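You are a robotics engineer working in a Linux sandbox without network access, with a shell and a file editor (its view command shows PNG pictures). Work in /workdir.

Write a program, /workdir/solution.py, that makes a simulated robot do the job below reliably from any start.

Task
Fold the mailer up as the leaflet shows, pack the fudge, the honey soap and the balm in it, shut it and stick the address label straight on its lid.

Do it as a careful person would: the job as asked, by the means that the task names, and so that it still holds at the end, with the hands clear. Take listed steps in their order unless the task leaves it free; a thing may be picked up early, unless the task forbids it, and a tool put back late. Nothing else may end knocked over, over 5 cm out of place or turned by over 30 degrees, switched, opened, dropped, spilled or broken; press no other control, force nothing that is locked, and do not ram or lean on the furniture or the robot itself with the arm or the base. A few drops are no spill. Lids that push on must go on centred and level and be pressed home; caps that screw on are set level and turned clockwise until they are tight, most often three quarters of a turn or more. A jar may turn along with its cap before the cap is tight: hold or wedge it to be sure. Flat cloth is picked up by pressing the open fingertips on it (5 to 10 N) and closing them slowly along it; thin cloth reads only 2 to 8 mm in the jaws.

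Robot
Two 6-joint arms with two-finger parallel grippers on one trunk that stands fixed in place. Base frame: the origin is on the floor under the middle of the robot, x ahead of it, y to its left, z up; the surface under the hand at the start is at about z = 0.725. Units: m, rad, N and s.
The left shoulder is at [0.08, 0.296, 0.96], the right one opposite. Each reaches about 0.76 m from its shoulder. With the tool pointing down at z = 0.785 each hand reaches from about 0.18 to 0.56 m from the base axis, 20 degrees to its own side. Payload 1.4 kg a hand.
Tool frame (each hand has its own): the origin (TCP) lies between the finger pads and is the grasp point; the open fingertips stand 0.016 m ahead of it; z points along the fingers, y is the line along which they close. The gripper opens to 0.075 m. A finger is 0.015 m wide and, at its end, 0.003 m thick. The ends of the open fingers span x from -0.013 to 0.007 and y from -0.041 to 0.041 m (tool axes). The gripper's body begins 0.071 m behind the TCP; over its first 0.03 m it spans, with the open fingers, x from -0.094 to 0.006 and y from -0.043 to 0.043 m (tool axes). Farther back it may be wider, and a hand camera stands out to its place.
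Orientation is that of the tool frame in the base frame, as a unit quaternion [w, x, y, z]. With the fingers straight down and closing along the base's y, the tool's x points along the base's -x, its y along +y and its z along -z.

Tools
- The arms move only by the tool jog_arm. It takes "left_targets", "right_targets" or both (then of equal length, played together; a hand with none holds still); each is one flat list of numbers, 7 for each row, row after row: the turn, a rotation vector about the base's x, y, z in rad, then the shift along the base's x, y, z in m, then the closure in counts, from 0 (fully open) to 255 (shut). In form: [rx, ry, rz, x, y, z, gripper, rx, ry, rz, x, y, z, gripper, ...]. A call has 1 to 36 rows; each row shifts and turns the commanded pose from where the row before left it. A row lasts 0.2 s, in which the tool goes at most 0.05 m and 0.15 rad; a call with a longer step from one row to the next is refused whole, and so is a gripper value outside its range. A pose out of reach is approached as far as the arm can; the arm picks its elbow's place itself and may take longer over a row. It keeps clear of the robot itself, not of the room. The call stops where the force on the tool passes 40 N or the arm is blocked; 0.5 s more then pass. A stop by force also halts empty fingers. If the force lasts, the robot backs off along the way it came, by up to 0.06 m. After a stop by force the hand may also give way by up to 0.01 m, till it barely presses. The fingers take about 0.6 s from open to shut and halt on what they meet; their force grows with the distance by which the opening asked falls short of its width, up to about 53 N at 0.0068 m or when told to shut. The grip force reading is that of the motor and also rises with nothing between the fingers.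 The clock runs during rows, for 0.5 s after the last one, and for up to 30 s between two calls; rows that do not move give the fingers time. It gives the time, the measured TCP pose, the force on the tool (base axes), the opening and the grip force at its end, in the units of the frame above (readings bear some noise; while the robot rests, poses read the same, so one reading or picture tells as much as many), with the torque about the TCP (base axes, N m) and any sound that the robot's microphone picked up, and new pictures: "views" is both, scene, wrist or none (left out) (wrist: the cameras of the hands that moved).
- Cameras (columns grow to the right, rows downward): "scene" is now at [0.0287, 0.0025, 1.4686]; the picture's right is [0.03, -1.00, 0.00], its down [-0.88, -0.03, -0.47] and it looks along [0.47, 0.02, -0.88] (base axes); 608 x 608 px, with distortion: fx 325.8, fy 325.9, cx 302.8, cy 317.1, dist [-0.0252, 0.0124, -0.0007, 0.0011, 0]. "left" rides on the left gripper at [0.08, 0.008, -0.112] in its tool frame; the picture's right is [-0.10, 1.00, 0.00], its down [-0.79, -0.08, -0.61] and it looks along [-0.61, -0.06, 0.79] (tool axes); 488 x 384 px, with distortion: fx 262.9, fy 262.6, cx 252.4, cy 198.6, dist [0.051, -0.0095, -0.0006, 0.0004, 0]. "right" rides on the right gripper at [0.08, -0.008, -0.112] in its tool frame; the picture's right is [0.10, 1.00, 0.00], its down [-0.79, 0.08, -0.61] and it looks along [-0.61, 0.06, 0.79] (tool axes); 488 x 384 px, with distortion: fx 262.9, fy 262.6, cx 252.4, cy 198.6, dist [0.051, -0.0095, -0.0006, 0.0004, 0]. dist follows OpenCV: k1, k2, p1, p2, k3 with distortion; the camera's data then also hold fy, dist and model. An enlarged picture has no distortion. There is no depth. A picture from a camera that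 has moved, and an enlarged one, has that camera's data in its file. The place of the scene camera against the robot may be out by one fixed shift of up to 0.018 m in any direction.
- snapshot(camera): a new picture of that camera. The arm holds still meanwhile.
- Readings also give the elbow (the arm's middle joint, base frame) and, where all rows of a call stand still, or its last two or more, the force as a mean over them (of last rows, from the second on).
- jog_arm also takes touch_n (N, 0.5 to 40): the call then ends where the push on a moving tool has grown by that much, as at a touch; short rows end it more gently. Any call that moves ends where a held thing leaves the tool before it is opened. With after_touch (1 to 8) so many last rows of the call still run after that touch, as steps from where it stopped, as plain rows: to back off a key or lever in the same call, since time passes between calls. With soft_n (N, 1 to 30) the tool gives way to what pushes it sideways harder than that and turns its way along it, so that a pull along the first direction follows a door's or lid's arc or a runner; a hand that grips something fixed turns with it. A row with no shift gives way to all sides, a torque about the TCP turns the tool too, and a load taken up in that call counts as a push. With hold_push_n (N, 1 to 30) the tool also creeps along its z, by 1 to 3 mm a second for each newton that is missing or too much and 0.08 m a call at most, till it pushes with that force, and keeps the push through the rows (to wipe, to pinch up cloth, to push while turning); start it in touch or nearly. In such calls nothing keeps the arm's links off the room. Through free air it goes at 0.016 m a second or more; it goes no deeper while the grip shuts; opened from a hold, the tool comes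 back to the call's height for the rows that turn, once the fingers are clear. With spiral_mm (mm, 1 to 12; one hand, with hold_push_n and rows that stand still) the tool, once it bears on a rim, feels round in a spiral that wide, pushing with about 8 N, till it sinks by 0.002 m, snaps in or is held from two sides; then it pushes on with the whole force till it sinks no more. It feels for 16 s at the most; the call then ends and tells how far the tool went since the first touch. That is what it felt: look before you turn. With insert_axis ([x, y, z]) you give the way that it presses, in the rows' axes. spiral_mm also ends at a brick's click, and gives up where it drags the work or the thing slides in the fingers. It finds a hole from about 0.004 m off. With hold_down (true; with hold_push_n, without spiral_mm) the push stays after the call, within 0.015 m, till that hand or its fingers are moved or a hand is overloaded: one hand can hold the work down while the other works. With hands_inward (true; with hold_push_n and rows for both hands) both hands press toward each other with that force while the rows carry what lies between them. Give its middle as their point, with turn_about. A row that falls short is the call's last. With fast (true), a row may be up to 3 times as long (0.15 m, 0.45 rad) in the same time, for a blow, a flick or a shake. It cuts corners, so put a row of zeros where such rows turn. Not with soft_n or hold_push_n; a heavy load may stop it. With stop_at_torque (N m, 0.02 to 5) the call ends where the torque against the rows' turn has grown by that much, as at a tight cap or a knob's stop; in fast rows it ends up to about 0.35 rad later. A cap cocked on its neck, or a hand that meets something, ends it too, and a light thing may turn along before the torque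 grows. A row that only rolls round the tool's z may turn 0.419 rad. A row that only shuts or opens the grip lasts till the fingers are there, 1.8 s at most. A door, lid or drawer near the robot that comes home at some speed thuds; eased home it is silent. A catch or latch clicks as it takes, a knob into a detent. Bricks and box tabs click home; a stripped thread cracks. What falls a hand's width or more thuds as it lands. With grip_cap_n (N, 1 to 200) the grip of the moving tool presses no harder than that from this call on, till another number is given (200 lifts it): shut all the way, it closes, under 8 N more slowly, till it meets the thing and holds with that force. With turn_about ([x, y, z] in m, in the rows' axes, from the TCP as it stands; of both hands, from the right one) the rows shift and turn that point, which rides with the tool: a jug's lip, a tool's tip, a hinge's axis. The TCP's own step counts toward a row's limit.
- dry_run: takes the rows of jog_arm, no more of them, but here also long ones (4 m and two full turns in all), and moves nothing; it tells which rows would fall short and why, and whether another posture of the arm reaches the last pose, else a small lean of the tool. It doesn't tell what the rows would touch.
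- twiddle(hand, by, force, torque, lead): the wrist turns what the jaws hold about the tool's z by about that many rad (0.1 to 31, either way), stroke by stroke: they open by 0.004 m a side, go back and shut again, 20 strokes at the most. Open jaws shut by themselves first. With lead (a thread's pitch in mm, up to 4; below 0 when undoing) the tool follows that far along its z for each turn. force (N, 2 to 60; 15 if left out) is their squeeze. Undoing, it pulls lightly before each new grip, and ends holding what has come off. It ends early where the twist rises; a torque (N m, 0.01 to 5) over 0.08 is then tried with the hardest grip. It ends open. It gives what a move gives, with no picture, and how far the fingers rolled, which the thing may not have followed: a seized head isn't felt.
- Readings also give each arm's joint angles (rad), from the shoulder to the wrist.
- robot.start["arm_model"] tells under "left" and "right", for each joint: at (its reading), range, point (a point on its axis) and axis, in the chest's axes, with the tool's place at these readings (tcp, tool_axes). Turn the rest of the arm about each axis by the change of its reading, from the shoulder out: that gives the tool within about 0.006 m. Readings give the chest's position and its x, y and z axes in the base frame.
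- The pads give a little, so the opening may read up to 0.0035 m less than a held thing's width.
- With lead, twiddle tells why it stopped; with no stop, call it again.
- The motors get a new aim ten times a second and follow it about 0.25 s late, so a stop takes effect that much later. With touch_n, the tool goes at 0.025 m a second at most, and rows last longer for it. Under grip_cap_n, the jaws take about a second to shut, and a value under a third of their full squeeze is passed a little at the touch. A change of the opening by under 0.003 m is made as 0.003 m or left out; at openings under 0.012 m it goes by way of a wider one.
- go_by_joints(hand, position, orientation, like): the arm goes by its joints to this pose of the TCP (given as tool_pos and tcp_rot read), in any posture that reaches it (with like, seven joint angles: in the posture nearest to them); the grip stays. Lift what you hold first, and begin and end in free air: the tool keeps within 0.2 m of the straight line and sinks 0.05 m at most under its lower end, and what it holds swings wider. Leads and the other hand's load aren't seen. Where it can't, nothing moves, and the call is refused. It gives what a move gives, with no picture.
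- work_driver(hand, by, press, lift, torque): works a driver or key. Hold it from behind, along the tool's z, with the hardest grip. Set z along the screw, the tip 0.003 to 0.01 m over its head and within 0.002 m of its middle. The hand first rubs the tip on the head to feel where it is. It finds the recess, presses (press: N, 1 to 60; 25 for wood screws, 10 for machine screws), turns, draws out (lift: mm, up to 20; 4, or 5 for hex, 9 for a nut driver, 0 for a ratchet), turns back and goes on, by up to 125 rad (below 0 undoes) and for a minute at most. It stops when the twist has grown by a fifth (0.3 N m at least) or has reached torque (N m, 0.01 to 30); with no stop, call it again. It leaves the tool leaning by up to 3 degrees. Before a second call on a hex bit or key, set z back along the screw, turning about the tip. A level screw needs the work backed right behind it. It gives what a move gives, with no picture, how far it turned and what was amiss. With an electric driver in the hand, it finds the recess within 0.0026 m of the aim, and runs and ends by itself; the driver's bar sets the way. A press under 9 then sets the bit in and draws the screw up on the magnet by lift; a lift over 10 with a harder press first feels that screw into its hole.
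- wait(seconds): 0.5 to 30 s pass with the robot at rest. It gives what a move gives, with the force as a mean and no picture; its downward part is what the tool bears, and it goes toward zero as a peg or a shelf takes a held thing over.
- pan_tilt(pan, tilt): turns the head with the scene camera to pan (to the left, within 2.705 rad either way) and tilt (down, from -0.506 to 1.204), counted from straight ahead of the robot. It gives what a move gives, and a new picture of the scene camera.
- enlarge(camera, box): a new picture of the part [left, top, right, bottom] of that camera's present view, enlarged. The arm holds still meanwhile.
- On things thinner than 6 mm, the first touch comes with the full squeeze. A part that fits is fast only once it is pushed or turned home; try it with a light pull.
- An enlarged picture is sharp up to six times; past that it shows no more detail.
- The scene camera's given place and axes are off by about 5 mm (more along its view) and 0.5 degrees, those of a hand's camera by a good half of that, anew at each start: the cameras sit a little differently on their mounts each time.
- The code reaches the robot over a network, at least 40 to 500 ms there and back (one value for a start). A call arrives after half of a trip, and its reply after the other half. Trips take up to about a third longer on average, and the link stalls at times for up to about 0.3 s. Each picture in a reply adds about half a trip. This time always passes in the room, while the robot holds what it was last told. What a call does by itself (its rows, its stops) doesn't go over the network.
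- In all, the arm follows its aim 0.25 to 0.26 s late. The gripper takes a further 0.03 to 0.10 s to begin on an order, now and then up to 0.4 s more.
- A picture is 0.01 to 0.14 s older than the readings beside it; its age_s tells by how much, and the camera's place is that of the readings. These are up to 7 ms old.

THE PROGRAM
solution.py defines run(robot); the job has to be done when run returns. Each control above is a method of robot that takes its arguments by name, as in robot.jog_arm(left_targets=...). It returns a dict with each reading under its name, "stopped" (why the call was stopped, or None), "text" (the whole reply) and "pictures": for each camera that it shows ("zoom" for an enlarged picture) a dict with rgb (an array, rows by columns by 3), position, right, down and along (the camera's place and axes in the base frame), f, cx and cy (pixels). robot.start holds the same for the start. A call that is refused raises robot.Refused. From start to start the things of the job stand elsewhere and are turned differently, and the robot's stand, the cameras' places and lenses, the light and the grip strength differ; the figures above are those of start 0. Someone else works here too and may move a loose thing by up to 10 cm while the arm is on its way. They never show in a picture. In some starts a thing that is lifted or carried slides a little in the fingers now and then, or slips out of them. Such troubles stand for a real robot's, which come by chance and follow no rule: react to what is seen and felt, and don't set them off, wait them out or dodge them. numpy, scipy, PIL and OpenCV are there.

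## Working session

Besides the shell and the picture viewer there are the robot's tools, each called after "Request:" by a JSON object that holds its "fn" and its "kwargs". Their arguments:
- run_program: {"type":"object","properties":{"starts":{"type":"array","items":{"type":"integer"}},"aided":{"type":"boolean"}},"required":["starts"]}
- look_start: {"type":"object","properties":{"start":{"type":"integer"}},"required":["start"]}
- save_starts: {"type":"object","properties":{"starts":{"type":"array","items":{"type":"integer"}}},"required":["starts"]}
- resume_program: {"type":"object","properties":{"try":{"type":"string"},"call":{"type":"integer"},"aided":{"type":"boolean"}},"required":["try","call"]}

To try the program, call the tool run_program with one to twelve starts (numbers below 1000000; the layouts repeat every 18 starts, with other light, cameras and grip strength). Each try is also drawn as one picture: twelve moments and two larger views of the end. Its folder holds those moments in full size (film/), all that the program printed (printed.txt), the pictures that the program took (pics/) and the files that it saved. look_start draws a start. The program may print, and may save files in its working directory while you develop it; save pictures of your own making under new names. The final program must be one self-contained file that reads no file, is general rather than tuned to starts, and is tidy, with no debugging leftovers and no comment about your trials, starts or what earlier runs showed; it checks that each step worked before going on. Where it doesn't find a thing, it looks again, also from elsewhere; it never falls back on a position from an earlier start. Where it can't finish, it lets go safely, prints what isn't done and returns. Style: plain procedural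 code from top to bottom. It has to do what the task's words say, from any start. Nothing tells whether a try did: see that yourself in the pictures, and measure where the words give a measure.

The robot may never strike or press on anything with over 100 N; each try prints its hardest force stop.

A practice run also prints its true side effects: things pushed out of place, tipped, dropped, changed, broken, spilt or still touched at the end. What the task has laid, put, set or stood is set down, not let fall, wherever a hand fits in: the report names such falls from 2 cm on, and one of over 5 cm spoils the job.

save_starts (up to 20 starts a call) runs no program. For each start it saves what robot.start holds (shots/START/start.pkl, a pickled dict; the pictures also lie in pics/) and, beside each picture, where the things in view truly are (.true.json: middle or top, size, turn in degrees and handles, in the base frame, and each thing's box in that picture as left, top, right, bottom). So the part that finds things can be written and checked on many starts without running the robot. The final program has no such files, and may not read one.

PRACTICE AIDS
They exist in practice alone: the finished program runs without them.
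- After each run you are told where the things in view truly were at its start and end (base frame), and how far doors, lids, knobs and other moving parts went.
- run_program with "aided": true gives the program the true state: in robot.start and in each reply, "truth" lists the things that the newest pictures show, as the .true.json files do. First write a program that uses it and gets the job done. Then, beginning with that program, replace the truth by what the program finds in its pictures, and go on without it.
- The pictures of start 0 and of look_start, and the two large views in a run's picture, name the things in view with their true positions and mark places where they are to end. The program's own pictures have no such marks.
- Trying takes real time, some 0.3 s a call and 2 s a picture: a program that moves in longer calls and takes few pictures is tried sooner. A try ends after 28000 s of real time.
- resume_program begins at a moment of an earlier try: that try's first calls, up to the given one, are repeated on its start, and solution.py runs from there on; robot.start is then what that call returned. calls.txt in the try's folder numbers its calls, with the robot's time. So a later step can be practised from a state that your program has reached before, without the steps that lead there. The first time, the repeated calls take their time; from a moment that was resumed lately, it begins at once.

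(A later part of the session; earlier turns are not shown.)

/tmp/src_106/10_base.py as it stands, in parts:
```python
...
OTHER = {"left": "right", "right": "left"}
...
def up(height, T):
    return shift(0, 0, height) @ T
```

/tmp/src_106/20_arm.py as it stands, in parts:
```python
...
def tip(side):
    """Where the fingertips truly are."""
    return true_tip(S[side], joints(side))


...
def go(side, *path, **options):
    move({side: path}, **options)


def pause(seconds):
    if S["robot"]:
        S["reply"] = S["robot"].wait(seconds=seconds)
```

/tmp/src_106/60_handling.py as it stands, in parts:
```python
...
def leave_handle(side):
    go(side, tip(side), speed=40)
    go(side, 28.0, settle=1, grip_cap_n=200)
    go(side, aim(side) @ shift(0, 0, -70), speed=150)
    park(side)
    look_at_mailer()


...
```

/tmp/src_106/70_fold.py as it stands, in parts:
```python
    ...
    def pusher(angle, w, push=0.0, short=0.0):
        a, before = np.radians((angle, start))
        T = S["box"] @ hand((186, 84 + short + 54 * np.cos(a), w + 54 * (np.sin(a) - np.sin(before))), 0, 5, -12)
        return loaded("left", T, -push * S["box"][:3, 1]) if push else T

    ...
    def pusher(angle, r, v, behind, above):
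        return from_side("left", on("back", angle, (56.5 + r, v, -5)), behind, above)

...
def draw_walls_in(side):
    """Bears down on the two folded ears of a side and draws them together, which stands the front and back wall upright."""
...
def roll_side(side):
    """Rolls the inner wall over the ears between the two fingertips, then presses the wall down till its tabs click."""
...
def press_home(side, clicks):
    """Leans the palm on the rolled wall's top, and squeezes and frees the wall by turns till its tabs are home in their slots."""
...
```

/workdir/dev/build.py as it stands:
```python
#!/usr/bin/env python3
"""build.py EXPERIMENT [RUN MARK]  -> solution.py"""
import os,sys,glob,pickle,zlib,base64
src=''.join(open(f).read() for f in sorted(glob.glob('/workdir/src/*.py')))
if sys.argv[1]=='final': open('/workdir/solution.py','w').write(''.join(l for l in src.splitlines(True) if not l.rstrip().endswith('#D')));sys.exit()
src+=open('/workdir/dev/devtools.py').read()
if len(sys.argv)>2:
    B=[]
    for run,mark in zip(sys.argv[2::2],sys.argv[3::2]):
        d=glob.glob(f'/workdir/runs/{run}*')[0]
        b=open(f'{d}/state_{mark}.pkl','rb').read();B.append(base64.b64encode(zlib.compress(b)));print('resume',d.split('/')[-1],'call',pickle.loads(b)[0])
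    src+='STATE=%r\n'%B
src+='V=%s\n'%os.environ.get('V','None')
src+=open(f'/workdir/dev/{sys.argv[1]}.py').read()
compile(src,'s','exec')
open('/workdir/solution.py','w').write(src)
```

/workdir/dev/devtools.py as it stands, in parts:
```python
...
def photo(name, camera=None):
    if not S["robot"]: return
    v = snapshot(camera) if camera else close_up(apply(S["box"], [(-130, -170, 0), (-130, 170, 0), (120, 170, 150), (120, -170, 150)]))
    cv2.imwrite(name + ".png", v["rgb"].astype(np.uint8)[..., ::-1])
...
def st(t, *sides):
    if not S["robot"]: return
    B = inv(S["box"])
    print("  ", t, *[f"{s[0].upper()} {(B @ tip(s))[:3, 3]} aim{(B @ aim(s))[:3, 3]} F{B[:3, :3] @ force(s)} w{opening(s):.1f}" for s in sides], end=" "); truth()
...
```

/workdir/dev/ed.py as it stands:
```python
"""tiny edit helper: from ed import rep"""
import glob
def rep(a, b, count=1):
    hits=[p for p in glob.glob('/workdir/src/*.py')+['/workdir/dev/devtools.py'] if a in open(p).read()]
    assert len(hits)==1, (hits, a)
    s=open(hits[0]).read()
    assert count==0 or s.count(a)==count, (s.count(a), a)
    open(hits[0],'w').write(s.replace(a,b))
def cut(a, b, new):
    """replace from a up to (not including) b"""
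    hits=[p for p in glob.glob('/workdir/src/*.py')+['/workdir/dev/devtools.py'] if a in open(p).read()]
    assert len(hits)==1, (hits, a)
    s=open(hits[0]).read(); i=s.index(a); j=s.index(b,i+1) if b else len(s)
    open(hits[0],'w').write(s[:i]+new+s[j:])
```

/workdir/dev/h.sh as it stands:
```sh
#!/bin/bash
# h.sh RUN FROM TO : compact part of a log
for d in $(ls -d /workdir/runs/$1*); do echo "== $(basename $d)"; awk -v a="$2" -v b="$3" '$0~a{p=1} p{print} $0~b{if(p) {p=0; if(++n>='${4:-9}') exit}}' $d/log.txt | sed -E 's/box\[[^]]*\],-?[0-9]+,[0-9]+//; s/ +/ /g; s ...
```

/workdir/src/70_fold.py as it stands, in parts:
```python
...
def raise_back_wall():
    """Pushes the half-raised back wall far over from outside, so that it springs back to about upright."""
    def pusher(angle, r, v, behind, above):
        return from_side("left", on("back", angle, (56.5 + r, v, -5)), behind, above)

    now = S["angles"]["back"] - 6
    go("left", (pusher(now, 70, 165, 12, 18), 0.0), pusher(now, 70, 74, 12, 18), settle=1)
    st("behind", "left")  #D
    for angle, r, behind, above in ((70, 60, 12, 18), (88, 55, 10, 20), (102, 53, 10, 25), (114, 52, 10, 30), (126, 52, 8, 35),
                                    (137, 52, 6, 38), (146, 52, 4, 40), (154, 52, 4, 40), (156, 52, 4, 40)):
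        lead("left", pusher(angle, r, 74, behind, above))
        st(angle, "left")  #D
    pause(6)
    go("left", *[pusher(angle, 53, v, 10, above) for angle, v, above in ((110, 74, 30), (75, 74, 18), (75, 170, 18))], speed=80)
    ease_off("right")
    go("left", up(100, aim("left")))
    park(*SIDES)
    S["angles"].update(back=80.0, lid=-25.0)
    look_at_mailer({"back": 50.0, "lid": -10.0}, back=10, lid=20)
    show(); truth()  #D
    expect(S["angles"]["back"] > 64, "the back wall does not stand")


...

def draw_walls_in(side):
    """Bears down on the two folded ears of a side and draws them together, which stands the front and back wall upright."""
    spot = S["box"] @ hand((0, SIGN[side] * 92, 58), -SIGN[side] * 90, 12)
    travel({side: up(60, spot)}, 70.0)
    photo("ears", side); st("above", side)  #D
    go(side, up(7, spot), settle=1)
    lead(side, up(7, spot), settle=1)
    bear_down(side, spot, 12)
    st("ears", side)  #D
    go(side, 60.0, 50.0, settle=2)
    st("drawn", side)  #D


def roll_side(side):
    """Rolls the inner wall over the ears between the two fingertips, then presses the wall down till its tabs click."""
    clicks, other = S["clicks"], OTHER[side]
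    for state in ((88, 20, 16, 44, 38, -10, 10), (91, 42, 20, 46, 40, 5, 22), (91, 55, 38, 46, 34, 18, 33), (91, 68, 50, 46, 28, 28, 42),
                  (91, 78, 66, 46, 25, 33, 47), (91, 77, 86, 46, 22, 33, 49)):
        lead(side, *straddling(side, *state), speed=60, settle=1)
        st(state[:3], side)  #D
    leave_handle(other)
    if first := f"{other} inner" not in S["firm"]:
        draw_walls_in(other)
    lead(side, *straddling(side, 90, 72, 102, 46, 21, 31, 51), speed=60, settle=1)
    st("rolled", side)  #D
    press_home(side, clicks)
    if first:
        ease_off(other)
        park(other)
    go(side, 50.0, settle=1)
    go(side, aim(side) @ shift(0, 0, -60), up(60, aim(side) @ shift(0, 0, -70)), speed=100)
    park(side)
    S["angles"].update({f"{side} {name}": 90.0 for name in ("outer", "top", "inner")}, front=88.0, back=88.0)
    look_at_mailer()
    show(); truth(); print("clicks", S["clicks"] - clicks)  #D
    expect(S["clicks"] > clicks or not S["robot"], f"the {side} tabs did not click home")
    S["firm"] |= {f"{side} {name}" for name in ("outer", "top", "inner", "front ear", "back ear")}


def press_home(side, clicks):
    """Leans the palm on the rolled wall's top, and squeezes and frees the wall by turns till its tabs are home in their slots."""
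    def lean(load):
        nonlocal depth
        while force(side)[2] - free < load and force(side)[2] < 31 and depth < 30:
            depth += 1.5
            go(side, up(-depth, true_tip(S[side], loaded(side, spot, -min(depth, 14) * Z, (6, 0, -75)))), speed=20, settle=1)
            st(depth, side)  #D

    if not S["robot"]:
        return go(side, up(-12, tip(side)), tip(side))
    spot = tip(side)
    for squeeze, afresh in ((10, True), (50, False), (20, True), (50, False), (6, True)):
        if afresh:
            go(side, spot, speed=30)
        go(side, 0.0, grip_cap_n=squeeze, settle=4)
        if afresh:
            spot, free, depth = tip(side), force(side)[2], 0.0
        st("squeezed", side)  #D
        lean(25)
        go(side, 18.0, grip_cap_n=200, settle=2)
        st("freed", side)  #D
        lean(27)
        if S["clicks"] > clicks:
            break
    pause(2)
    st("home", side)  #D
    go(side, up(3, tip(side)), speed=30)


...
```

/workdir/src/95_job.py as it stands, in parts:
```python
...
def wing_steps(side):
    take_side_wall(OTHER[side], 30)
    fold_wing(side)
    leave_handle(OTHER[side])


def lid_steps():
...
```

```bash
cd /workdir && for s in 0 2; do dev/h.sh 100_start$s 'MARK rears' 'MARK rside' 1 260 | grep -E '^ \((88|91|90),|squeezed|click|==' | sed -E 's/\[[^]]*\] aim\[[^]]*\]//; s/(Lw|Rw|L)=-?[0-9]+ //g' | cut -c1-170; done
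```

```text
== 100_start0
 (88, 20, 16) L  F[-0.6 6.8 4.1] w73.7 T 314 F=90 Lbe=90 Lfe=91 Li=13 Lo=90 Lt=16 Rbe=86 Rfe=87 Ro=10
 (91, 42, 20) L  F[1.2 3.3 -1.2] w69.9 T 315 F=90 Lbe=92 Lfe=92 Li=20 Lo=90 Lt=48 Rbe=86 Rfe=87 Ro=10
 (91, 55, 38) L  F[-2.5 1.3 -0.8] w62.1 T 316 B=80 F=90 Lbe=96 Lfe=90 Li=25 Lo=90 Lt=72 Rbe=86 Rfe=87 Ro=10
 (91, 68, 50) L  F[-2.1 1.4 4. ] w51.3 T 317 B=80 F=90 Lbe=96 Lfe=90 Li=46 Lo=90 Lt=74 Rbe=86 Rfe=87 Ro=10
 (91, 78, 66) L  F[-1.6 -0. 0.9] w37.4 T 318 B=81 F=90 Lbe=90 Lfe=89 Li=75 Lo=89 Lt=71 Rbe=86 Rfe=87 Ro=10
 (91, 77, 86) L  F[-1.9 1.8 3.2] w24.1 T 319 B=81 F=90 Lbe=90 Lfe=90 Li=99 Lo=89 Lt=65 Rbe=86 Rfe=87 Ro=10
 (90, 72, 102) L  F[2.9 1.4 4.8] w14.8 T 320 B=81 F=90 Lbe=91 Lfe=90 Li=110 Lo=90 Lt=66 Rbe=86 Rfe=87 Ro=10
 squeezed L  F[0. 0.2 0.5] w9.1 T 327 B=82 F=87 Lbe=90 Lfe=90 Li=118 Lo=90 Lt=62 Rbe=86
 ('squeezed', 10) L  F[-1. -0.7 0.6] w9.1 T 328 B=82 F=87 Lbe=90 Lfe=90 Li=118 Lo=90 Lt=62 Rbe=86
 [note] 337 heard: click, click
clicks 2
 (88, 20, 16) R  F[1. -2.6 2.4] w74.3 T 362 Lbe=90 Lfe=90 Li=86 Lo=90 Lt=94 Rbe=90 Rfe=90 Ri=12 Ro=90 Rt=15
 (91, 42, 20) R  F[1.5 0.9 0.1] w68.2 T 363 Lbe=90 Lfe=90 Li=86 Lo=90 Lt=94 Rbe=90 Rfe=90 Ri=11 Ro=90 Rt=53
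 (91, 55, 38) R  F[1.3 0.7 -0.1] w62.9 T 364 Lbe=90 Lfe=90 Li=86 Lo=90 Lt=94 Rbe=90 Rfe=90 Ri=10 Ro=90 Rt=84
 (91, 68, 50) R  F[-2. -2.3 4.8] w52.4 T 365 Lbe=90 Lfe=90 Li=86 Lo=90 Lt=94 Rbe=90 Rfe=90 Ri=15 Ro=90 Rt=100
 (91, 78, 66) R  F[-2.4 -0.5 4.3] w37.8 T 366 Lbe=90 Lfe=90 Li=86 Lo=90 Lt=94 Rbe=90 Rfe=90 Ri=44 Ro=90 Rt=99
 (91, 77, 86) R  F[-3.6 -2.8 5.6] w25.5 T 367 Lbe=90 Lfe=90 Li=86 Lo=90 Lt=94 Rbe=90 Rfe=90 Ri=61 Ro=90 Rt=98
 (90, 72, 102) R  F[-1.5 -4.2 10.3] w16.0 T 368 Lbe=90 Lfe=90 Li=86 Lo=90 Lt=94 Rbe=92 Rfe=92 Ri=102 Ro=90 Rt=71
 [note] 372 heard: click, click
 squeezed R  F[0.8 0.3 0.9] w11.2 T 377 B=89 F=89 Li=86 Rbe=90 Rfe=90 Ri=99 Ro=90 Rt=82
 ('squeezed', 10) R  F[0.1 0.1 1.4] w11.2 T 378 B=89 F=89 Li=86 Rbe=90 Rfe=90 Ri=99 Ro=90 Rt=82
clicks 2
== 100_start2
 (88, 20, 16) L  F[0.5 4.2 2.9] w74.1 T 350 F=89 Lbe=90 Lfe=90 Li=13 Lo=90 Lt=15 Rbe=84 Rfe=86 Ro=9
 (91, 42, 20) L  F[0.5 1.6 -1. ] w68.3 T 351 F=89 Lbe=91 Lfe=90 Li=16 Lo=90 Lt=50 Rbe=84 Rfe=86 Ro=9
 (91, 55, 38) L  F[1.8 -0.2 -0.9] w63.1 T 352 B=81 F=89 Lbe=94 Lfe=90 Li=22 Lo=90 Lt=72 Rfe=86 Ro=9
 (91, 68, 50) L  F[-1. 1. 4.3] w51.4 T 353 B=81 F=89 Lbe=95 Lfe=90 Li=44 Lo=90 Lt=76 Rfe=86 Ro=9
 (91, 78, 66) L  F[-2.4 2.1 3.1] w36.6 T 354 B=82 F=89 Lbe=93 Lfe=90 Li=71 Lo=90 Lt=75 Rbe=84 Rfe=86 Ro=9
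 (91, 77, 86) L  F[1.5 -0.2 1. ] w22.2 T 355 B=82 F=89 Lbe=92 Lfe=90 Li=93 Lo=90 Lt=73 Rbe=84 Rfe=86 Ro=9
 (90, 72, 102) L  F[2.3 0.5 2.8] w13.7 T 356 B=82 F=90 Lbe=91 Lfe=90 Li=109 Lo=90 Lt=69 Rbe=84 Rfe=86 Ro=9
 squeezed L  F[-0.7 1.4 3.2] w10.0 T 363 B=82 F=84 Lbe=90 Lfe=90 Li=112 Lo=90 Lt=68 Rbe=84
 ('squeezed', 10) L  F[-0.6 1.4 3.7] w10.0 T 364 B=82 F=84 Lbe=90 Lfe=90 Li=112 Lo=90 Lt=68 Rbe=84
 [note] 371 heard: click, click
clicks 2
 (88, 20, 16) R  F[0.7 -2. 1.6] w74.0 T 396 Lbe=90 Lfe=90 Li=88 Lo=90 Lt=92 Rbe=90 Rfe=90 Ri=13 Ro=90 Rt=16
 (91, 42, 20) R  F[1.6 -2.3 -0.8] w70.2 T 397 Lbe=90 Lfe=90 Li=88 Lo=90 Lt=92 Rbe=90 Rfe=90 Ri=11 Ro=90 Rt=54
 (91, 55, 38) R  F[0.4 -0.9 -1.5] w61.9 T 398 Lbe=90 Lfe=90 Li=88 Lo=90 Lt=92 Rbe=90 Rfe=90 Ri=10 Ro=90 Rt=85
 (91, 68, 50) R  F[-1.4 -0.7 2.5] w53.2 T 399 Lbe=90 Lfe=90 Li=88 Lo=90 Lt=92 Rbe=90 Rfe=90 Ri=15 Ro=90 Rt=100
 (91, 78, 66) R  F[-3.3 -2.2 2.5] w35.8 T 400 Lbe=90 Lfe=90 Li=88 Lo=90 Lt=92 Rbe=90 Rfe=90 Ri=45 Ro=90 Rt=99
 (91, 77, 86) R  F[-5. -2.2 8.3] w25.5 T 401 Lbe=90 Lfe=90 Li=88 Lo=90 Lt=92 Rbe=90 Rfe=90 Ri=60 Ro=90 Rt=99
 (90, 72, 102) R  F[-2.4 -3.5 10.2] w17.3 T 402 Lbe=90 Lfe=90 Li=88 Lo=90 Lt=92 Rbe=92 Rfe=92 Ri=97 Ro=90 Rt=73
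 squeezed R  F[-0.5 -0.4 0.5] w9.6 T 410 B=88 F=88 Li=88 Rbe=90 Rfe=90 Ri=112 Ro=90 Rt=68
 ('squeezed', 10) R  F[-0.7 -0.8 0.3] w9.6 T 411 B=88 F=88 Li=88 Rbe=90 Rfe=90 Ri=112 Ro=90 Rt=68
 [note] 418 heard: click, click
clicks 2
```

```bash
cd /workdir/dev && python - <<'E'
from ed import *
rep("""(154, 52, 4, 40), (156, 52, 4, 40)):""","""(154, 52, 4, 42), (161, 52, 4, 44), (166, 52, 4, 44), (168, 52, 4, 44)):""")
rep("""        st(angle, "left")  #D
    pause(6)""","""        st(angle, "left")  #D
    pause(12)
    st("held", "left", "right")  #D""")
cut("def draw_walls_in(side):","def roll_side(side):","")
rep("""                  (91, 78, 66, 46, 25, 33, 47), (91, 77, 86, 46, 22, 33, 49)):""","""                  (91, 78, 66, 46, 25, 33, 47), (91, 77, 86, 46, 22, 33, 49), (90, 72, 102, 46, 21, 31, 51)):""")
cut("""    leave_handle(other)
    if first :=""","""    go(side, 50.0, settle=1)""","""    press_home(side, clicks)
""")
rep("""        if afresh:
            go(side, spot, speed=30)
        go(side, 0.0, grip_cap_n=squeeze, settle=4)
""","""        if afresh and squeeze != 10:
            go(side, spot, speed=30)
        go(side, 0.0, grip_cap_n=squeeze, settle=4)
        if squeeze == 10:
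            st("first", side)  #D
            leave_handle(OTHER[side])
""")
rep("""        return go(side, up(-12, tip(side)), tip(side))
""","""        leave_handle(OTHER[side])
        return go(side, up(-12, tip(side)), tip(side))
""")
E
cd .. && V='("lside",1)' python dev/build.py r 106_start8 ready
```

```text
resume 106_start8 call 131
```

Request:
{"fn": "resume_program", "kwargs": {"try": "106_start8", "call": 131, "aided": true}}

```text
start 8: the program ran to its end; ended at 805 s after 316 calls; force stops 0; side effects: none; picture: runs/107_start8/film.png
truly, at the start (base frame, m): mailer middle [0.393, 0.075, 0.726], turned -116.0 degrees; fudge middle [0.512, 0.471, 0.734], turned -160.0 degrees; mailer inside top [0.396, 0.074, 0.728], turned -116.0 degrees; honey soap middle [0.35, 0.381, 0.734], turned -101.0 degrees; balm middle [0.55, 0.348, 0.734], turned 62.0 degrees; address label middle [0.494, -0.265, 0.8], turned -121.0 degrees; mailer right wall top middle [0.323, -0.069, 0.726], turned to 0.0 degrees (shut 90.0, open 0.0); mailer right front ear middle [0.265, 0.009, 0.726], turned to -0.0 degrees (shut 90.0, open 0.0); mailer right outer wall middle [0.338, -0.037, 0.726], turned to -0.0 degrees (shut 90.0, open 0.0); mailer right inner wall middle [0.308, -0.1, 0.726], turned to 0.0 degrees (shut 90.0, open 0.0); mailer right back ear middle [0.421, -0.066, 0.726], turned to 0.0 degrees (shut 90.0, open 0.0); mailer front wall middle [0.314, 0.113, 0.726], turned to 0.0 degrees (shut 90.0, open 0.0); mailer left front ear middle [0.365, 0.216, 0.726], turned to -0.0 degrees (shut 90.0, open 0.0); mailer back wall middle [0.472, 0.037, 0.726], turned to -0.0 degrees (shut 90.0, open 0.0); mailer left wall top middle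 [0.462, 0.219, 0.726], turned to 0.0 degrees (shut 90.0, open 0.0); mailer left inner wall middle [0.477, 0.25, 0.726], turned to 0.0 degrees (shut 90.0, open 0.0)
truly, at the end (base frame, m): mailer middle [0.4, 0.061, 0.726], turned -95.0 degrees; fudge middle [0.548, 0.486, 0.734], turned -152.0 degrees; mailer inside top [0.404, 0.061, 0.728], turned -95.0 degrees; honey soap middle [0.334, 0.436, 0.734], turned -151.0 degrees; balm middle [0.46, 0.555, 0.734], turned 92.0 degrees; address label middle [0.494, -0.265, 0.8], turned -121.0 degrees; label feeder middle [0.529, -0.286, 0.762], turned -121.0 degrees; mailer left lid wing middle [0.484, 0.156, 0.844], turned to 33.3 degrees (shut 90.0, open 0.0); mailer left wall top middle [0.407, 0.151, 0.789], turned to 93.7 degrees (shut 90.0, open 0.0); mailer left outer wall middle [0.408, 0.154, 0.758], turned to 89.6 degrees (shut 90.0, open 0.0); mailer left inner wall middle [0.407, 0.147, 0.758], turned to 85.6 degrees (shut 90.0, open 0.0); mailer right inner wall middle [0.383, -0.132, 0.737], turned to 0.2 degrees (shut 90.0, open 0.0)
truly, parts that move: mailer right wall top turns from 90 (shut) to 0 (open) degrees: 0 at the start, -0.4 to 0.4 on the way, -0.2 at the end; mailer right front ear turns from 90 (shut) to 0 (open) degrees: -0 at the start, -28.3 to 146.8 on the way, 84.4 at the end; mailer right outer wall turns from 90 (shut) to 0 (open) degrees: -0 at the start, -0.2 to 20.6 on the way, 7.6 at the end; mailer right inner wall turns from 90 (shut) to 0 (open) degrees: 0 at the start, 0 to 0.5 on the way, 0.2 at the end; mailer right back ear turns from 90 (shut) to 0 (open) degrees: 0 at the start, -28.6 to 148.4 on the way, 85.3 at the end; mailer front wall turns from 90 (shut) to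 0 (open) degrees: 0 at the start, 0 to 147.2 on the way, 89.8 at the end; mailer left front ear turns from 90 (shut) to 0 (open) degrees: -0 at the start, -28.3 to 149.6 on the way, 89.5 at the end; mailer back wall turns from 90 (shut) to 0 (open) degrees: -0 at the start, -0.1 to 153.1 on the way, 88 at the end
ALL DONE
```

```bash
cd /workdir && dev/h.sh 107 ' 137 L' 'MARK back' 1 200;  dev/h.sh 107 'MARK rears' 'MARK lside' 1 260 | sed -E 's/(Lw|Rw|L|Rbe|Rfe|Ro)=-?[0-9]+ ?//g' | cut -c1-170
```

```text
== 107_start8
 137 L [26.2 73.4 42.6] aim[4.4 79.2 35.4] F[9. 2.2 4.2] w0.0 T 181 B=130 F=1 Lw=32 L=-28
 146 L [21.1 72.5 38.5] aim[-5.3 80.4 28.4] F[8.6 2.8 6. ] w0.0 T 182 B=136 F=1 Lbe=-2 Lw=32 L=-36
 154 L [16.5 70. 34. ] aim[-14.3 82.6 20.5] F[5.9 4.6 13. ] w0.0 T 183 B=140 F=1 Lbe=-10 Lw=32 L=-41
 161 L [13.1 70.5 29. ] aim[-22.2 87.4 11.9] F[11.8 6.1 14.5] w0.0 T 184 B=144 F=1 Lbe=-20 Lw=32 L=-46
 166 L [10.1 70.4 25.5] aim[-28.5 91.6 4.4] F[9.4 2.1 15.7] w0.0 T 185 B=149 F=1 Lbe=-32 Lw=32 L=-50
 168 L [7.8 70.3 21.8] aim[-32.3 95.6 -1.7] F[12.8 4.7 22.4] w0.0 T 186 B=153 F=1 Lbe=-44 Lw=32 L=-53
 held L [6.4 69.8 21.7] aim[-32.3 95.6 -1.7] F[11.7 5.3 21.8] w0.0 R [-37.8 -7.5 2.5] aim[-56.5 -23.7 -8.7] F[-5. -1.3 25.5] w0.0 T 187 B=153 F=1 Lbe=-44 Lw=32 L=-53
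 [note] 188 the right forearm leant on something, up to 15 N
 [note] 189 the right forearm leant on something, up to 10 N
 look 0.0109 False
 SEEN [344.8 -10.4] -0.2 lw=35 b=76 l=-8
T 194 Lw=32 Rbe=-29
cpu 2.6 MARK back call 194 t 346.5
== 107_start8
cpu 3.7 MARK rears call 368 t 680.2
 look 0.0054 False
 handle R [-60. -37.2 22.9] aim[-66.2 -51.5 17.7] F[0.1 0.1 5.9] w2.2 T 376 B=74 F=90 Lfe=-13 
 SEEN [403.6 64.7] 1.5 lw=34 b=76 l=-31 f=92 rfe=88 rbe=89
 ear L [-28.9 57.7 29.8] aim[-36.5 55.1 31. ] F[2.1 0.5 1.2] w0.0 T 386 B=74 F=90 Lbe=-19 Lfe=150 
 detour left (0, 70, 0) (0.5,) 24 21
 ear L [42. 56. 33.8] aim[42.9 59.3 32.3] F[-1.1 0.9 1.7] w0.0 T 397 B=69 F=90 Lbe=150 Lfe=86 
 tilted R [-58.4 -48.4 42.3] aim[-60. -51.3 43.6] F[0. 0.8 4. ] w2.2 T 405 B=88 F=90 Lbe=87 
 under L [-14.8 178.8 113. ] aim[-15. 179. 114.7] F[0.3 0.3 -1.1] w0.0 T 407 B=88 F=89 Lfe=86 Li=2 Lo=5 Lt=3 
 lowered L [-14.2 156.8 92.8] aim[-15. 157.6 93.2] F[-2.3 -0.9 1.7] w0.0 R [-60.4 -33. 22.4] aim[-69. -52.7 10.9] F[-1.5 -1. 15. ] w2.2 T 411 F=90 Lbe=87 Lfe=87 Li=5 Lo=5
 look 0.0036 False
 raised L [-13.1 124. 106.1] aim[-15.1 125.7 108.5] F[2.4 3.3 -1.7] w0.0 R [-60.2 -35.5 22.4] aim[-69. -55.1 10.9] F[-0.5 -1.2 13.8] w2.2 T 414 F=90 Lbe=87 Lfe=88 Li=5 Lo
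 SEEN [403. 67.8] 2.0 lw=34 b=89 l=-32 f=93 rfe=88 rbe=89 lfe=88 lbe=92 lo=72 lt=6 li=6
 (88, 20, 16) L [-15.4 83.8 71.8] aim[-16.3 86.1 69.6] F[1.1 4.9 -0.4] w73.9 T 415 F=90 Lbe=90 Lfe=90 Li=13 Lo=90 Lt=20 
 (91, 42, 20) L [2.1 72.8 62.4] aim[2.3 73.3 61.6] F[1.3 1.9 -1.1] w70.1 T 416 F=90 Lbe=90 Lfe=90 Li=11 Lo=90 Lt=58 
 (91, 55, 38) L [15.4 69.2 47.9] aim[18.2 67.3 49.9] F[1.7 0.8 -0.4] w62.1 T 417 B=86 F=90 Lbe=90 Lfe=90 Li=10 Lo=90 Lt=87 
 (91, 68, 50) L [28.2 69. 37.8] aim[30.6 67.4 39.5] F[-2. 1.7 3.2] w52.8 T 418 B=86 F=90 Lbe=90 Lfe=90 Li=18 Lo=90 Lt=99 
 (91, 78, 66) L [35.8 74.5 29.2] aim[35.8 74.2 27.9] F[-0.7 0.3 2.6] w35.8 T 419 B=86 F=90 Lbe=90 Lfe=90 Li=46 Lo=90 Lt=99 
 [stop] 420 stopped in row 3 (left hand): the held thing left the tool; the commanded pose is now the measured one
 (91, 77, 86) L [39. 82.3 25.7] aim[33.2 82.8 20.7] F[-1.1 1.3 7.5] w22.4 T 421 B=86 F=90 Lbe=90 Lfe=90 Li=78 Lo=90 Lt=86 TAB[90.1, 85.9, 78.3] 69.22 3.36
 [stop] 422 stopped in row 2 (left hand): the held thing left the tool; the commanded pose is now the measured one
 (90, 72, 102) L [30.4 87.4 21. ] aim[25.4 88.5 16.7] F[1.8 1.3 6.2] w15.4 T 423 B=86 F=90 Lbe=90 Lfe=90 Li=108 Lo=90 Lt=70 TAB[89.8, 69.6, 107.8] 84.13 2.97
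 first L [31.4 87.1 21.6] aim[25.4 88.5 16.7] F[-1.8 2.9 7.7] w12.8 T 424 B=86 F=90 Lbe=90 Lfe=90 Li=110 Lo=90 Lt=69 TAB[90.4, 68.6, 110.1] 85.61 2.94
 look 0.0035 False
 squeezed L [26.8 91.2 21.4] aim[21. 93. 16.7] F[-1.3 1.4 7.3] w12.5 T 430 B=86 F=90 Lbe=90 Lfe=90 Li=110 Lo=90 Lt=69 TAB[90.4, 68.6, 110.3] 85.83 2.94
 1.5 L [28.3 90.9 22.2] aim[24.8 92. 18.1] F[-3.1 3.5 11.2] w12.5 T 431 B=86 F=90 Lbe=90 Lfe=90 Li=110 Lo=90 Lt=69 TAB[90.4, 68.6, 110.3] 85.83 2.94
 3.0 L [29. 90. 21.5] aim[22.8 92.8 14.8] F[-1.9 0.6 9.6] w11.5 T 432 B=86 F=90 Lbe=90 Lfe=90 Li=102 Lo=90 Lt=79 TAB[90.4, 78.8, 101.5] 87.06 1.78
 [note] 433 heard: click, click
 4.5 L [28.7 89.8 20.6] aim[20.8 93.6 11.6] F[-4. 4.5 15. ] w11.5 T 433 B=86 F=90 Lbe=90 Lfe=90 Li=100 Lo=90 Lt=80 TAB[90.4, 80.3, 100.0] 87.03 1.60
 6.0 L [29.4 89.9 20.2] aim[18.8 94.5 8.3] F[-6.7 3.5 22.1] w11.8 T 434 B=86 F=90 Lbe=90 Lfe=90 Li=98 Lo=90 Lt=82 TAB[90.4, 82.2, 98.2] 87.11 1.38
 7.5 L [31.2 90.7 20.1] aim[16.7 95.3 5.1] F[-3.3 2.2 22.5] w12.2 T 435 B=86 F=90 Lbe=90 Lfe=90 Li=95 Lo=90 Lt=85 TAB[90.4, 85.4, 95.0] 87.07 1.00
 9.0 L [31.5 90.7 19.1] aim[14.6 96.2 1.9] F[-7.9 1.7 28.8] w12.2 T 436 B=86 F=90 Lbe=90 Lfe=90 Li=93 Lo=90 Lt=87 TAB[90.4, 87.1, 93.4] 87.17 0.80
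 10.5 L [31.5 91.2 17.9] aim[12.6 97. -1.3] F[-10.9 3. 31.7] w12.2 T 437 B=86 F=90 Lbe=90 Lfe=90 Li=92 Lo=90 Lt=88 TAB[90.4, 88.2, 92.3] 87.17 0.67
 freed L [33.6 88.7 18.9] aim[12.6 97. -1.3] F[-8.2 -0.6 25.9] w18.2 T 438 B=88 F=90 Lbe=90 Lfe=90 Li=86 Lo=90 Lt=95 TAB[89.6, 94.9, 85.5] 87.06 -0.04
 12.0 L [33.8 88.8 18.7] aim[10.5 97.9 -4.5] F[-10.4 2.5 30.1] w18.6 T 439 B=88 F=90 Lbe=90 Lfe=90 Li=86 Lo=90 Lt=95 TAB[89.9, 94.9, 85.5] 87.07 -0.07
 13.5 L [31.7 89.5 14.9] aim[8.4 98.8 -7.6] F[-10. 2. 32.7] w18.6 T 440 B=88 F=90 Lbe=90 Lfe=90 Li=86 Lo=90 Lt=95 TAB[90.0, 94.9, 85.5] 87.07 -0.08
 home L [32.5 89.3 16. ] aim[8.4 98.8 -7.6] F[-9. 1.9 30.9] w18.6 T 441 B=88 F=90 Lbe=90 Lfe=90 Li=86 Lo=90 Lt=95 TAB[90.0, 94.9, 85.5] 87.07 -0.08
 look 0.0034 False
 SEEN [404.6 69.5] -2.6 lw=34 b=90 l=-31 f=89 rfe=88 rbe=97 lfe=88 lbe=92 lo=89 lt=88 li=90
T 447 Lbe=90 Lfe=90 Li=86 Lo=90 Lt=94 TAB[89.6, 93.7, 85.6] 85.82 0.12
clicks 2
cpu 3.0 MARK lside call 447 t 804.3
```

```bash
cd /workdir/dev && python - <<'E'
from ed import *
rep("""    st("held", "left", "right")  #D
    go("left", *[pusher(angle, 53, v, 10, above) for angle, v, above in ((110, 74, 30), (75, 74, 18), (75, 170, 18))], speed=80)
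""","""    st("held", "left", "right"); photo("p0", "scene")  #D
    go("left", *[pusher(angle, 53, v, 10, above) for angle, v, above in ((110, 74, 30), (75, 74, 18), (75, 170, 18))], speed=80)
    st("out", "left", "right"); photo("p1", "scene")  #D
""")
E
cd .. && V='("back",1)' python dev/build.py r 106_start8 ready
```

```text
resume 106_start8 call 131
```

Request:
{"fn": "resume_program", "kwargs": {"try": "106_start8", "call": 131, "aided": true}}

```text
start 8: the program ran to its end; ended at 351 s after 68 calls; force stops 0; side effects: none; picture: runs/108_start8/film.png
truly, at the start (base frame, m): mailer middle [0.393, 0.075, 0.726], turned -116.0 degrees; fudge middle [0.512, 0.471, 0.734], turned -160.0 degrees; mailer inside top [0.396, 0.074, 0.728], turned -116.0 degrees; honey soap middle [0.35, 0.381, 0.734], turned -101.0 degrees; balm middle [0.55, 0.348, 0.734], turned 62.0 degrees; address label middle [0.494, -0.265, 0.8], turned -121.0 degrees; mailer right wall top middle [0.323, -0.069, 0.726], turned to 0.0 degrees (shut 90.0, open 0.0); mailer right front ear middle [0.265, 0.009, 0.726], turned to -0.0 degrees (shut 90.0, open 0.0); mailer right outer wall middle [0.338, -0.037, 0.726], turned to -0.0 degrees (shut 90.0, open 0.0); mailer right inner wall middle [0.308, -0.1, 0.726], turned to 0.0 degrees (shut 90.0, open 0.0); mailer right back ear middle [0.421, -0.066, 0.726], turned to 0.0 degrees (shut 90.0, open 0.0); mailer front wall middle [0.314, 0.113, 0.726], turned to 0.0 degrees (shut 90.0, open 0.0); mailer left front ear middle [0.365, 0.216, 0.726], turned to -0.0 degrees (shut 90.0, open 0.0); mailer back wall middle [0.472, 0.037, 0.726], turned to -0.0 degrees (shut 90.0, open 0.0); mailer left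 wall top middle [0.462, 0.219, 0.726], turned to 0.0 degrees (shut 90.0, open 0.0); mailer left inner wall middle [0.477, 0.25, 0.726], turned to 0.0 degrees (shut 90.0, open 0.0)
truly, at the end (base frame, m): mailer middle [0.339, -0.017, 0.726], turned -91.0 degrees; fudge middle [0.512, 0.471, 0.734], turned -160.0 degrees; mailer inside top [0.343, -0.017, 0.728], turned -91.0 degrees; honey soap middle [0.334, 0.436, 0.734], turned -151.0 degrees; balm middle [0.46, 0.555, 0.734], turned 92.0 degrees; address label middle [0.494, -0.265, 0.8], turned -121.0 degrees; mailer right inner wall middle [0.336, -0.211, 0.727], turned to -0.0 degrees (shut 90.0, open 0.0); label feeder middle [0.529, -0.286, 0.762], turned -121.0 degrees; mailer left inner wall middle [0.342, 0.177, 0.727], turned to -0.0 degrees (shut 90.0, open 0.0); mailer right wall top middle [0.337, -0.177, 0.727], turned to 0.2 degrees (shut 90.0, open 0.0); mailer right lid wing middle [0.425, -0.123, 0.837], turned to 0.3 degrees (shut 90.0, open 0.0); mailer left wall top middle [0.341, 0.143, 0.727], turned to 0.2 degrees (shut 90.0, open 0.0); mailer left lid wing middle [0.418, 0.084, 0.843], turned to 29.1 degrees (shut 90.0, open 0.0); mailer right outer wall middle [0.337, -0.142, 0.727], turned to 0.0 degrees (shut 90.0, open 0.0); mailer right front ear middle [0.251, -0.131, 0.727], turned to 0.1 degrees (shut 90.0, open 0.0); mailer right back ear middle [0.407, -0.13, 0.756], turned to -28.0 degrees (shut 90.0, open 0.0)
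truly, parts that move: mailer right wall top turns from 90 (shut) to 0 (open) degrees: 0 at the start, 0 to 0.3 on the way, 0.2 at the end; mailer right front ear turns from 90 (shut) to 0 (open) degrees: -0 at the start, -0 to 0.2 on the way, 0.1 at the end; mailer right outer wall turns from 90 (shut) to 0 (open) degrees: -0 at the start, -0 to 0.3 on the way, 0 at the end; mailer right inner wall turns from 90 (shut) to 0 (open) degrees: 0 at the start, 0 to 0 on the way, -0 at the end; mailer right back ear turns from 90 (shut) to 0 (open) degrees: 0 at the start, -50.9 to 0.1 on the way, -28 at the end; mailer front wall turns from 90 (shut) to 0 (open) degrees: 0 at the start, 0 to 1.7 on the way, 1.2 at the end; mailer left front ear turns from 90 (shut) to 0 (open) degrees: -0 at the start, -0 to -0 on the way, 0 at the end; mailer back wall turns from 90 (shut) to 0 (open) degrees: -0 at the start, -0.1 to 152.9 on the way, 87.1 at the end
ALL DONE
```

```bash
cd /workdir && dev/h.sh 108 ' 168 L' 'MARK back' 1 200; python - <<'E'
from PIL import Image
a=[Image.open(f'/workdir/runs/108_start8/p{i}.png').crop((150,150,500,500)).resize((700,700),Image.LANCZOS) for i in (0,1)]
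m=Image.new('RGB',(1400,700));[m.paste(x,(700*i,0)) for i,x in enumerate(a)];m.save('/workdir/pics/m.png')
E
```

```text
== 108_start8
 168 L [6.7 71.4 21.9] aim[-29.7 95.3 -3. ] F[13.7 5.1 22.9] w0.0 T 189 B=153 F=1 Lbe=-43 Lw=29 L=-53
 held L [5.5 71.2 21.6] aim[-29.7 95.3 -3. ] F[11.7 4.2 23.9] w0.0 R [-37.9 -7.2 2. ] aim[-56.8 -23.7 -11.3] F[-4.7 -1.5 26.2] w0.0 T 190 B=153 F=1 Lbe=-44 Lw=29 L=-53
 [note] 192 the right forearm leant on something, up to 15 N
 out L [77.5 168.7 54.1] aim[76.5 170. 51. ] F[-5.3 -2.1 3. ] w0.0 R [-37.7 -6.7 2.1] aim[-56.8 -23.7 -11.3] F[-3.5 -2.5 20.9] w0.0 T 192 B=152 F=1 Lbe=-50 L=-52 Rbe=-51
 [note] 194 the right forearm leant on something, up to 10 N
 look 0.0104 False
 SEEN [346.1 -8.9] 0.9 lw=33 b=82 l=-18
T 199 Lw=29 Rbe=-28
cpu 3.3 MARK back call 199 t 350.4
```

View /workdir/pics/m.png

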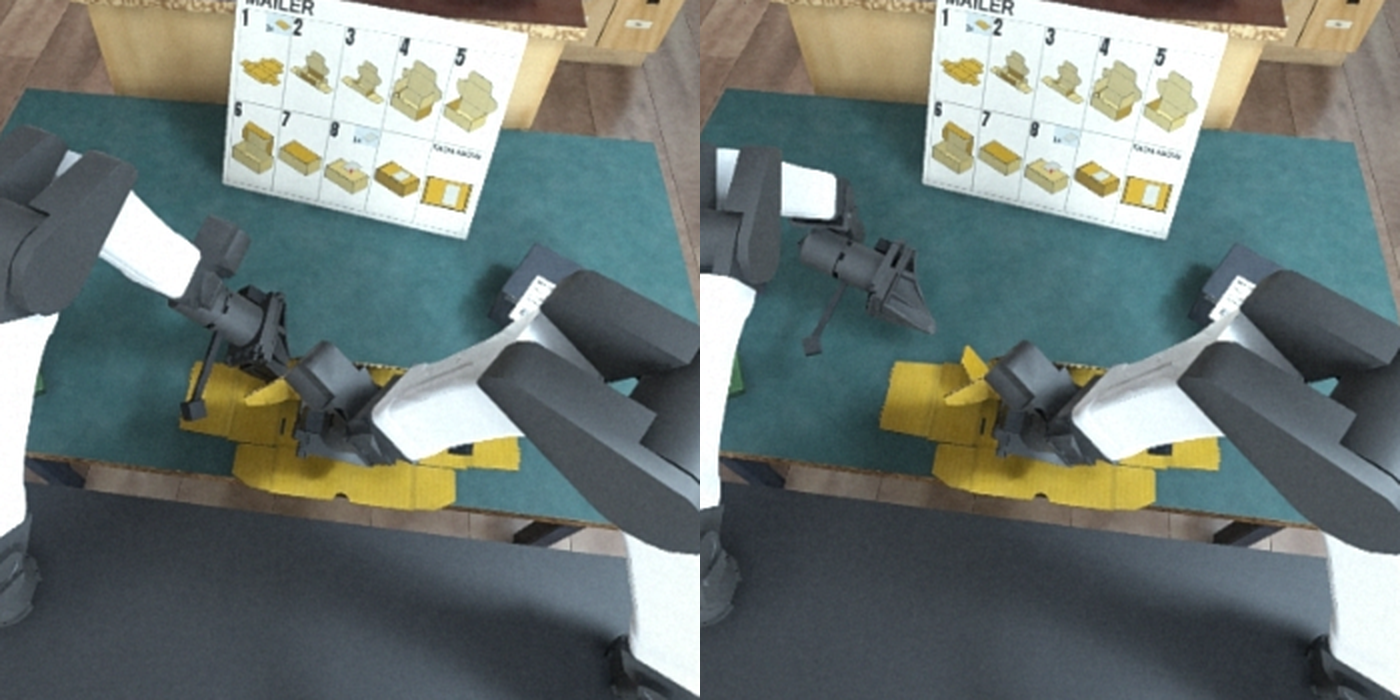

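```bash
cd /workdir && cat dev/o32.py | head -40; grep -h "place" runs/10[06]_start*/log.txt | cut -c1-200 | head -40
```

```text
exec(open('/workdir/dev/o24.py').read().split('if __name__')[0])
import traceback,time
DEBUG,WHY=1,[]
def truth(*a,**k):pass
st=show=photo=lab=goods=truth
_print=print
def print(*a,**k):
    if S.get("robot",1): _print(*a,**k)
def layout(n):
    s=pickle.load(open(f'/workdir/shots/{n}/start.pkl','rb'))
    S.clear(); S.update(robot=1,reply=s,scene=np.eye(4),angles={},firm=set(),things={},seen={},clicks=0,**{sd:read_arm(s,sd) for sd in SIDES})
    for sd in SIDES: S[sd]["aim"]=posture(sd,park_pose(sd))
    survey_table(view_of(s["pictures"]["scene"],"scene"))
    t=things(n); l=t['address label']; T=shift(*1e3*np.array(l['centre'][:2]),TABLE)@turn(Z,l['yaw']+90)
    S["things"].update(feeder=block(T @ shift(39, 0, 0), 116, 120, 75), label=block(T @ shift(-30, 0, 66), 25, 60, 9)); S["seen"]["label"]=T
    S["box"]=lying(*1e3*np.array(t['mailer']['centre'][:2]),t['mailer']['yaw']+90)
    return t
A1={"back":80.,"lid":-25.,"left wing":28.}
A2={**A1,"front":82.,"back":66.}
A3={**A2,"right front ear":88.,"right back ear":88.}
A4={**A3,"left front ear":88.,"left back ear":88.,"front":88.,"back":88.,**{f"left {n}":90. for n in("outer","top","inner")}}
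A5={**A4,**{f"right {n}":90. for n in("outer","top","inner")}}
A6={**A5,"lid":-20.,"tuck":78.}
A7={**A6,"right wing":93.,"lid":-15.}
A8={**A7,"left wing":93.}
STAGES={"back":(back_wall_steps,{}),"front":(raise_front_wall,A1),"rears":(right_ear_steps,A2),"lside":(left_side_steps,A3),"rside":(right_side_steps,A4),
 "pack":(over_tray,A5),"tuck":(tuck_steps,A5),"rwing":(lambda:wing_steps("right"),A6),"lwing":(lambda:wing_steps("left"),A7),"shut":(lid_steps,A8)}
if __name__=="__main__":
    layout(0); S["things"]={}; S["table"]=np.array([[[0,-900]],[[1000,-900]],[[1000,900]],[[0,900]]],np.float32)
    out={}
    for name in sys.argv[1:]:
        steps,A=STAGES[name]; t0=time.time()
        for p in itertools.product(range(280,461,20),range(-60,181,30),(-30,-15,0,15,30)):
            c,sw=rehearse(steps,80,box=lying(*p),angles=A)
            if c<80: out[p]=(c,np.vstack(sw).astype(np.float32))
        pickle.dump(out,open(f'/tmp/map_{name}.pkl','wb')); print(name,len(out),time.time()-t0); out={}
  place back_wall_steps [345.3 -14.6   3. ] 0.1 30 []
  place tray_steps [405.3  22.4   0. ] 0.4 38 []
  place over_tray [422.5  14.4   0. ] 0.0 30 []
  place tuck_steps [422.5  11.4   0. ] 0.0 30 []
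  place <lambda> [410.5  41.4   0. ] 1.4 34 []
  place <lambda> [406.5 -18.6   0. ] 0.5 38 []
  place lid_steps [398.5 -18.6   0. ] 0.0 30 []
  place back_wall_steps [316.8 -30.1   3. ] 2.3 30 [(1, ['travel', 'go', 'move', 'mime'], 6, 3), (1, ['travel', 'go', 'move', 'mime'], 6, 3)]
  place tray_steps [384.8  54.9   0. ] 63.4 42 [(28, ['right_side_steps', 'raise_side', 'move', 'mime'], 15, -6), (9, ['raise_side', 'go', 'move', 'mime'], 15, 4), (5, ['fold_ear', 'go', 'move', 'mime
  place over_tray [393.8  -1.1   0. ] 0.0 30 []
FAILED fudge the fudge is not seen in its place
  place back_wall_steps [297.7   0.3   3. ] 2.8 42 [(1, ['travel', 'go', 'move', 'mime'], 6, 4), (1, ['travel', 'go', 'move', 'mime'], 6, 4), (0, ['raise_back_wall', 'go', 'move', 'mime'], 6, 5)]
  place tray_steps [381.7  61.3   4. ] 7.0 46 [(1, ['travel', 'go', 'move', 'mime'], 6, 4), (1, ['travel', 'go', 'move', 'mime'], 6, 4), (1, ['travel', 'go', 'move', 'mime'], 6, 4), (1, ['travel', 'go
  place over_tray [383.4   5.9   0. ] 0.0 30 []
  place tuck_steps [383.4   2.9   0. ] 0.8 30 [(1, ['travel', 'go', 'move', 'mime'], 6, 4)]
  place <lambda> [371.4  32.9   0. ] 2.2 34 [(1, ['travel', 'go', 'move', 'mime'], 6, 4)]
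  place <lambda> [375.4 -15.1   0. ] 1.8 42 [(1, ['travel', 'go', 'move', 'mime'], 6, 4)]
  place lid_steps [359.4 -27.1   0. ] 0.8 30 [(1, ['travel', 'go', 'move', 'mime'], 6, 4)]
  place back_wall_steps [329.6   1.2   3. ] 0.0 30 []
  place tray_steps [405.6  86.2   8. ] 2.9 50 []
  place over_tray [406.7  30.1   0. ] 0.0 30 []
FAILED fudge the fudge is not seen in its place
  place back_wall_steps [324.6  -9.5   3. ] 0.5 38 []
  place tray_steps [400.6  27.5   0. ] 0.6 57 []
  place back_wall_steps [330.8 -26.1   3. ] 0.0 30 []
  place tray_steps [390.8  -1.1   0. ] 0.0 30 []
  place [418.9  28.8  -4. ] 29.5 staying 315.2 84 [(4, ['travel', 'go', 'move', 'mime'], 6, 1), (4, ['travel', 'go', 'move', 'mime'], 6, 1), (4, ['travel', 'go', 'move', 'mime'], 6, 1)]
  place [334.9 -20.2   3. ] 8.8 staying 201.6 76 [(4, ['travel', 'go', 'move', 'mime'], 6, 1), (4, ['travel', 'go', 'move', 'mime'], 6, 1)]
  place [334.9 -20.2   3. ] 8.8 staying 4.1 76 [(4, ['travel', 'go', 'move', 'mime'], 6, 1), (4, ['travel', 'go', 'move', 'mime'], 6, 1)]
  place [418.9  28.8  -4. ] 29.5 staying 2269.5 84 [(4, ['travel', 'go', 'move', 'mime'], 6, 1), (4, ['travel', 'go', 'move', 'mime'], 6, 1), (4, ['travel', 'go', 'move', 'mime'], 6, 1)]
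  place [402.9 -67.2  -8. ] 7.5 staying 9.2 84 [(4, ['travel', 'go', 'move', 'mime'], 6, 1), (0, ['raise_front_wall', 'lead', 'move', 'mime'], 15, 13)]
  place [394.9 -67.2  -4. ] 7.5 staying 42.4 89 [(4, ['travel', 'go', 'move', 'mime'], 6, 1), (0, ['raise_front_wall', 'lead', 'move', 'mime'], 15, 14), (0, ['raise_front_wall', 'lead', 'move', 'mime'
  place [378.9  16.8   0. ] 4.3 staying 92.6 80 [(4, ['travel', 'go', 'move', 'mime'], 6, 1)]
  place [398.9   4.8   0. ] 7.9 staying 29.7 72 [(4, ['travel', 'go', 'move', 'mime'], 6, 1), (4, ['travel', 'go', 'move', 'mime'], 6, 1)]
  place [398.9   4.8   0. ] 7.9 staying 3.8 72 [(4, ['travel', 'go', 'move', 'mime'], 6, 1), (4, ['travel', 'go', 'move', 'mime'], 6, 1)]
  place [388.   45.4   0. ] 2.7 staying inf 80 [(1, ['roll_side', 'go', 'move', 'mime'], 6, 4), (0, ['roll_side', 'go', 'move', 'mime'], 6, 5)]
  place [312.   -3.6   3. ] 1.2 staying 41.3 84 []
FAILED ready there is no free place for the fudge
  place [388.   45.4   0. ] 2.7 staying inf 80 [(1, ['roll_side', 'go', 'move', 'mime'], 6, 4), (0, ['roll_side', 'go', 'move', 'mime'], 6, 5)]
  place [312.   -3.6   3. ] 1.2 staying 37.9 84 []
```

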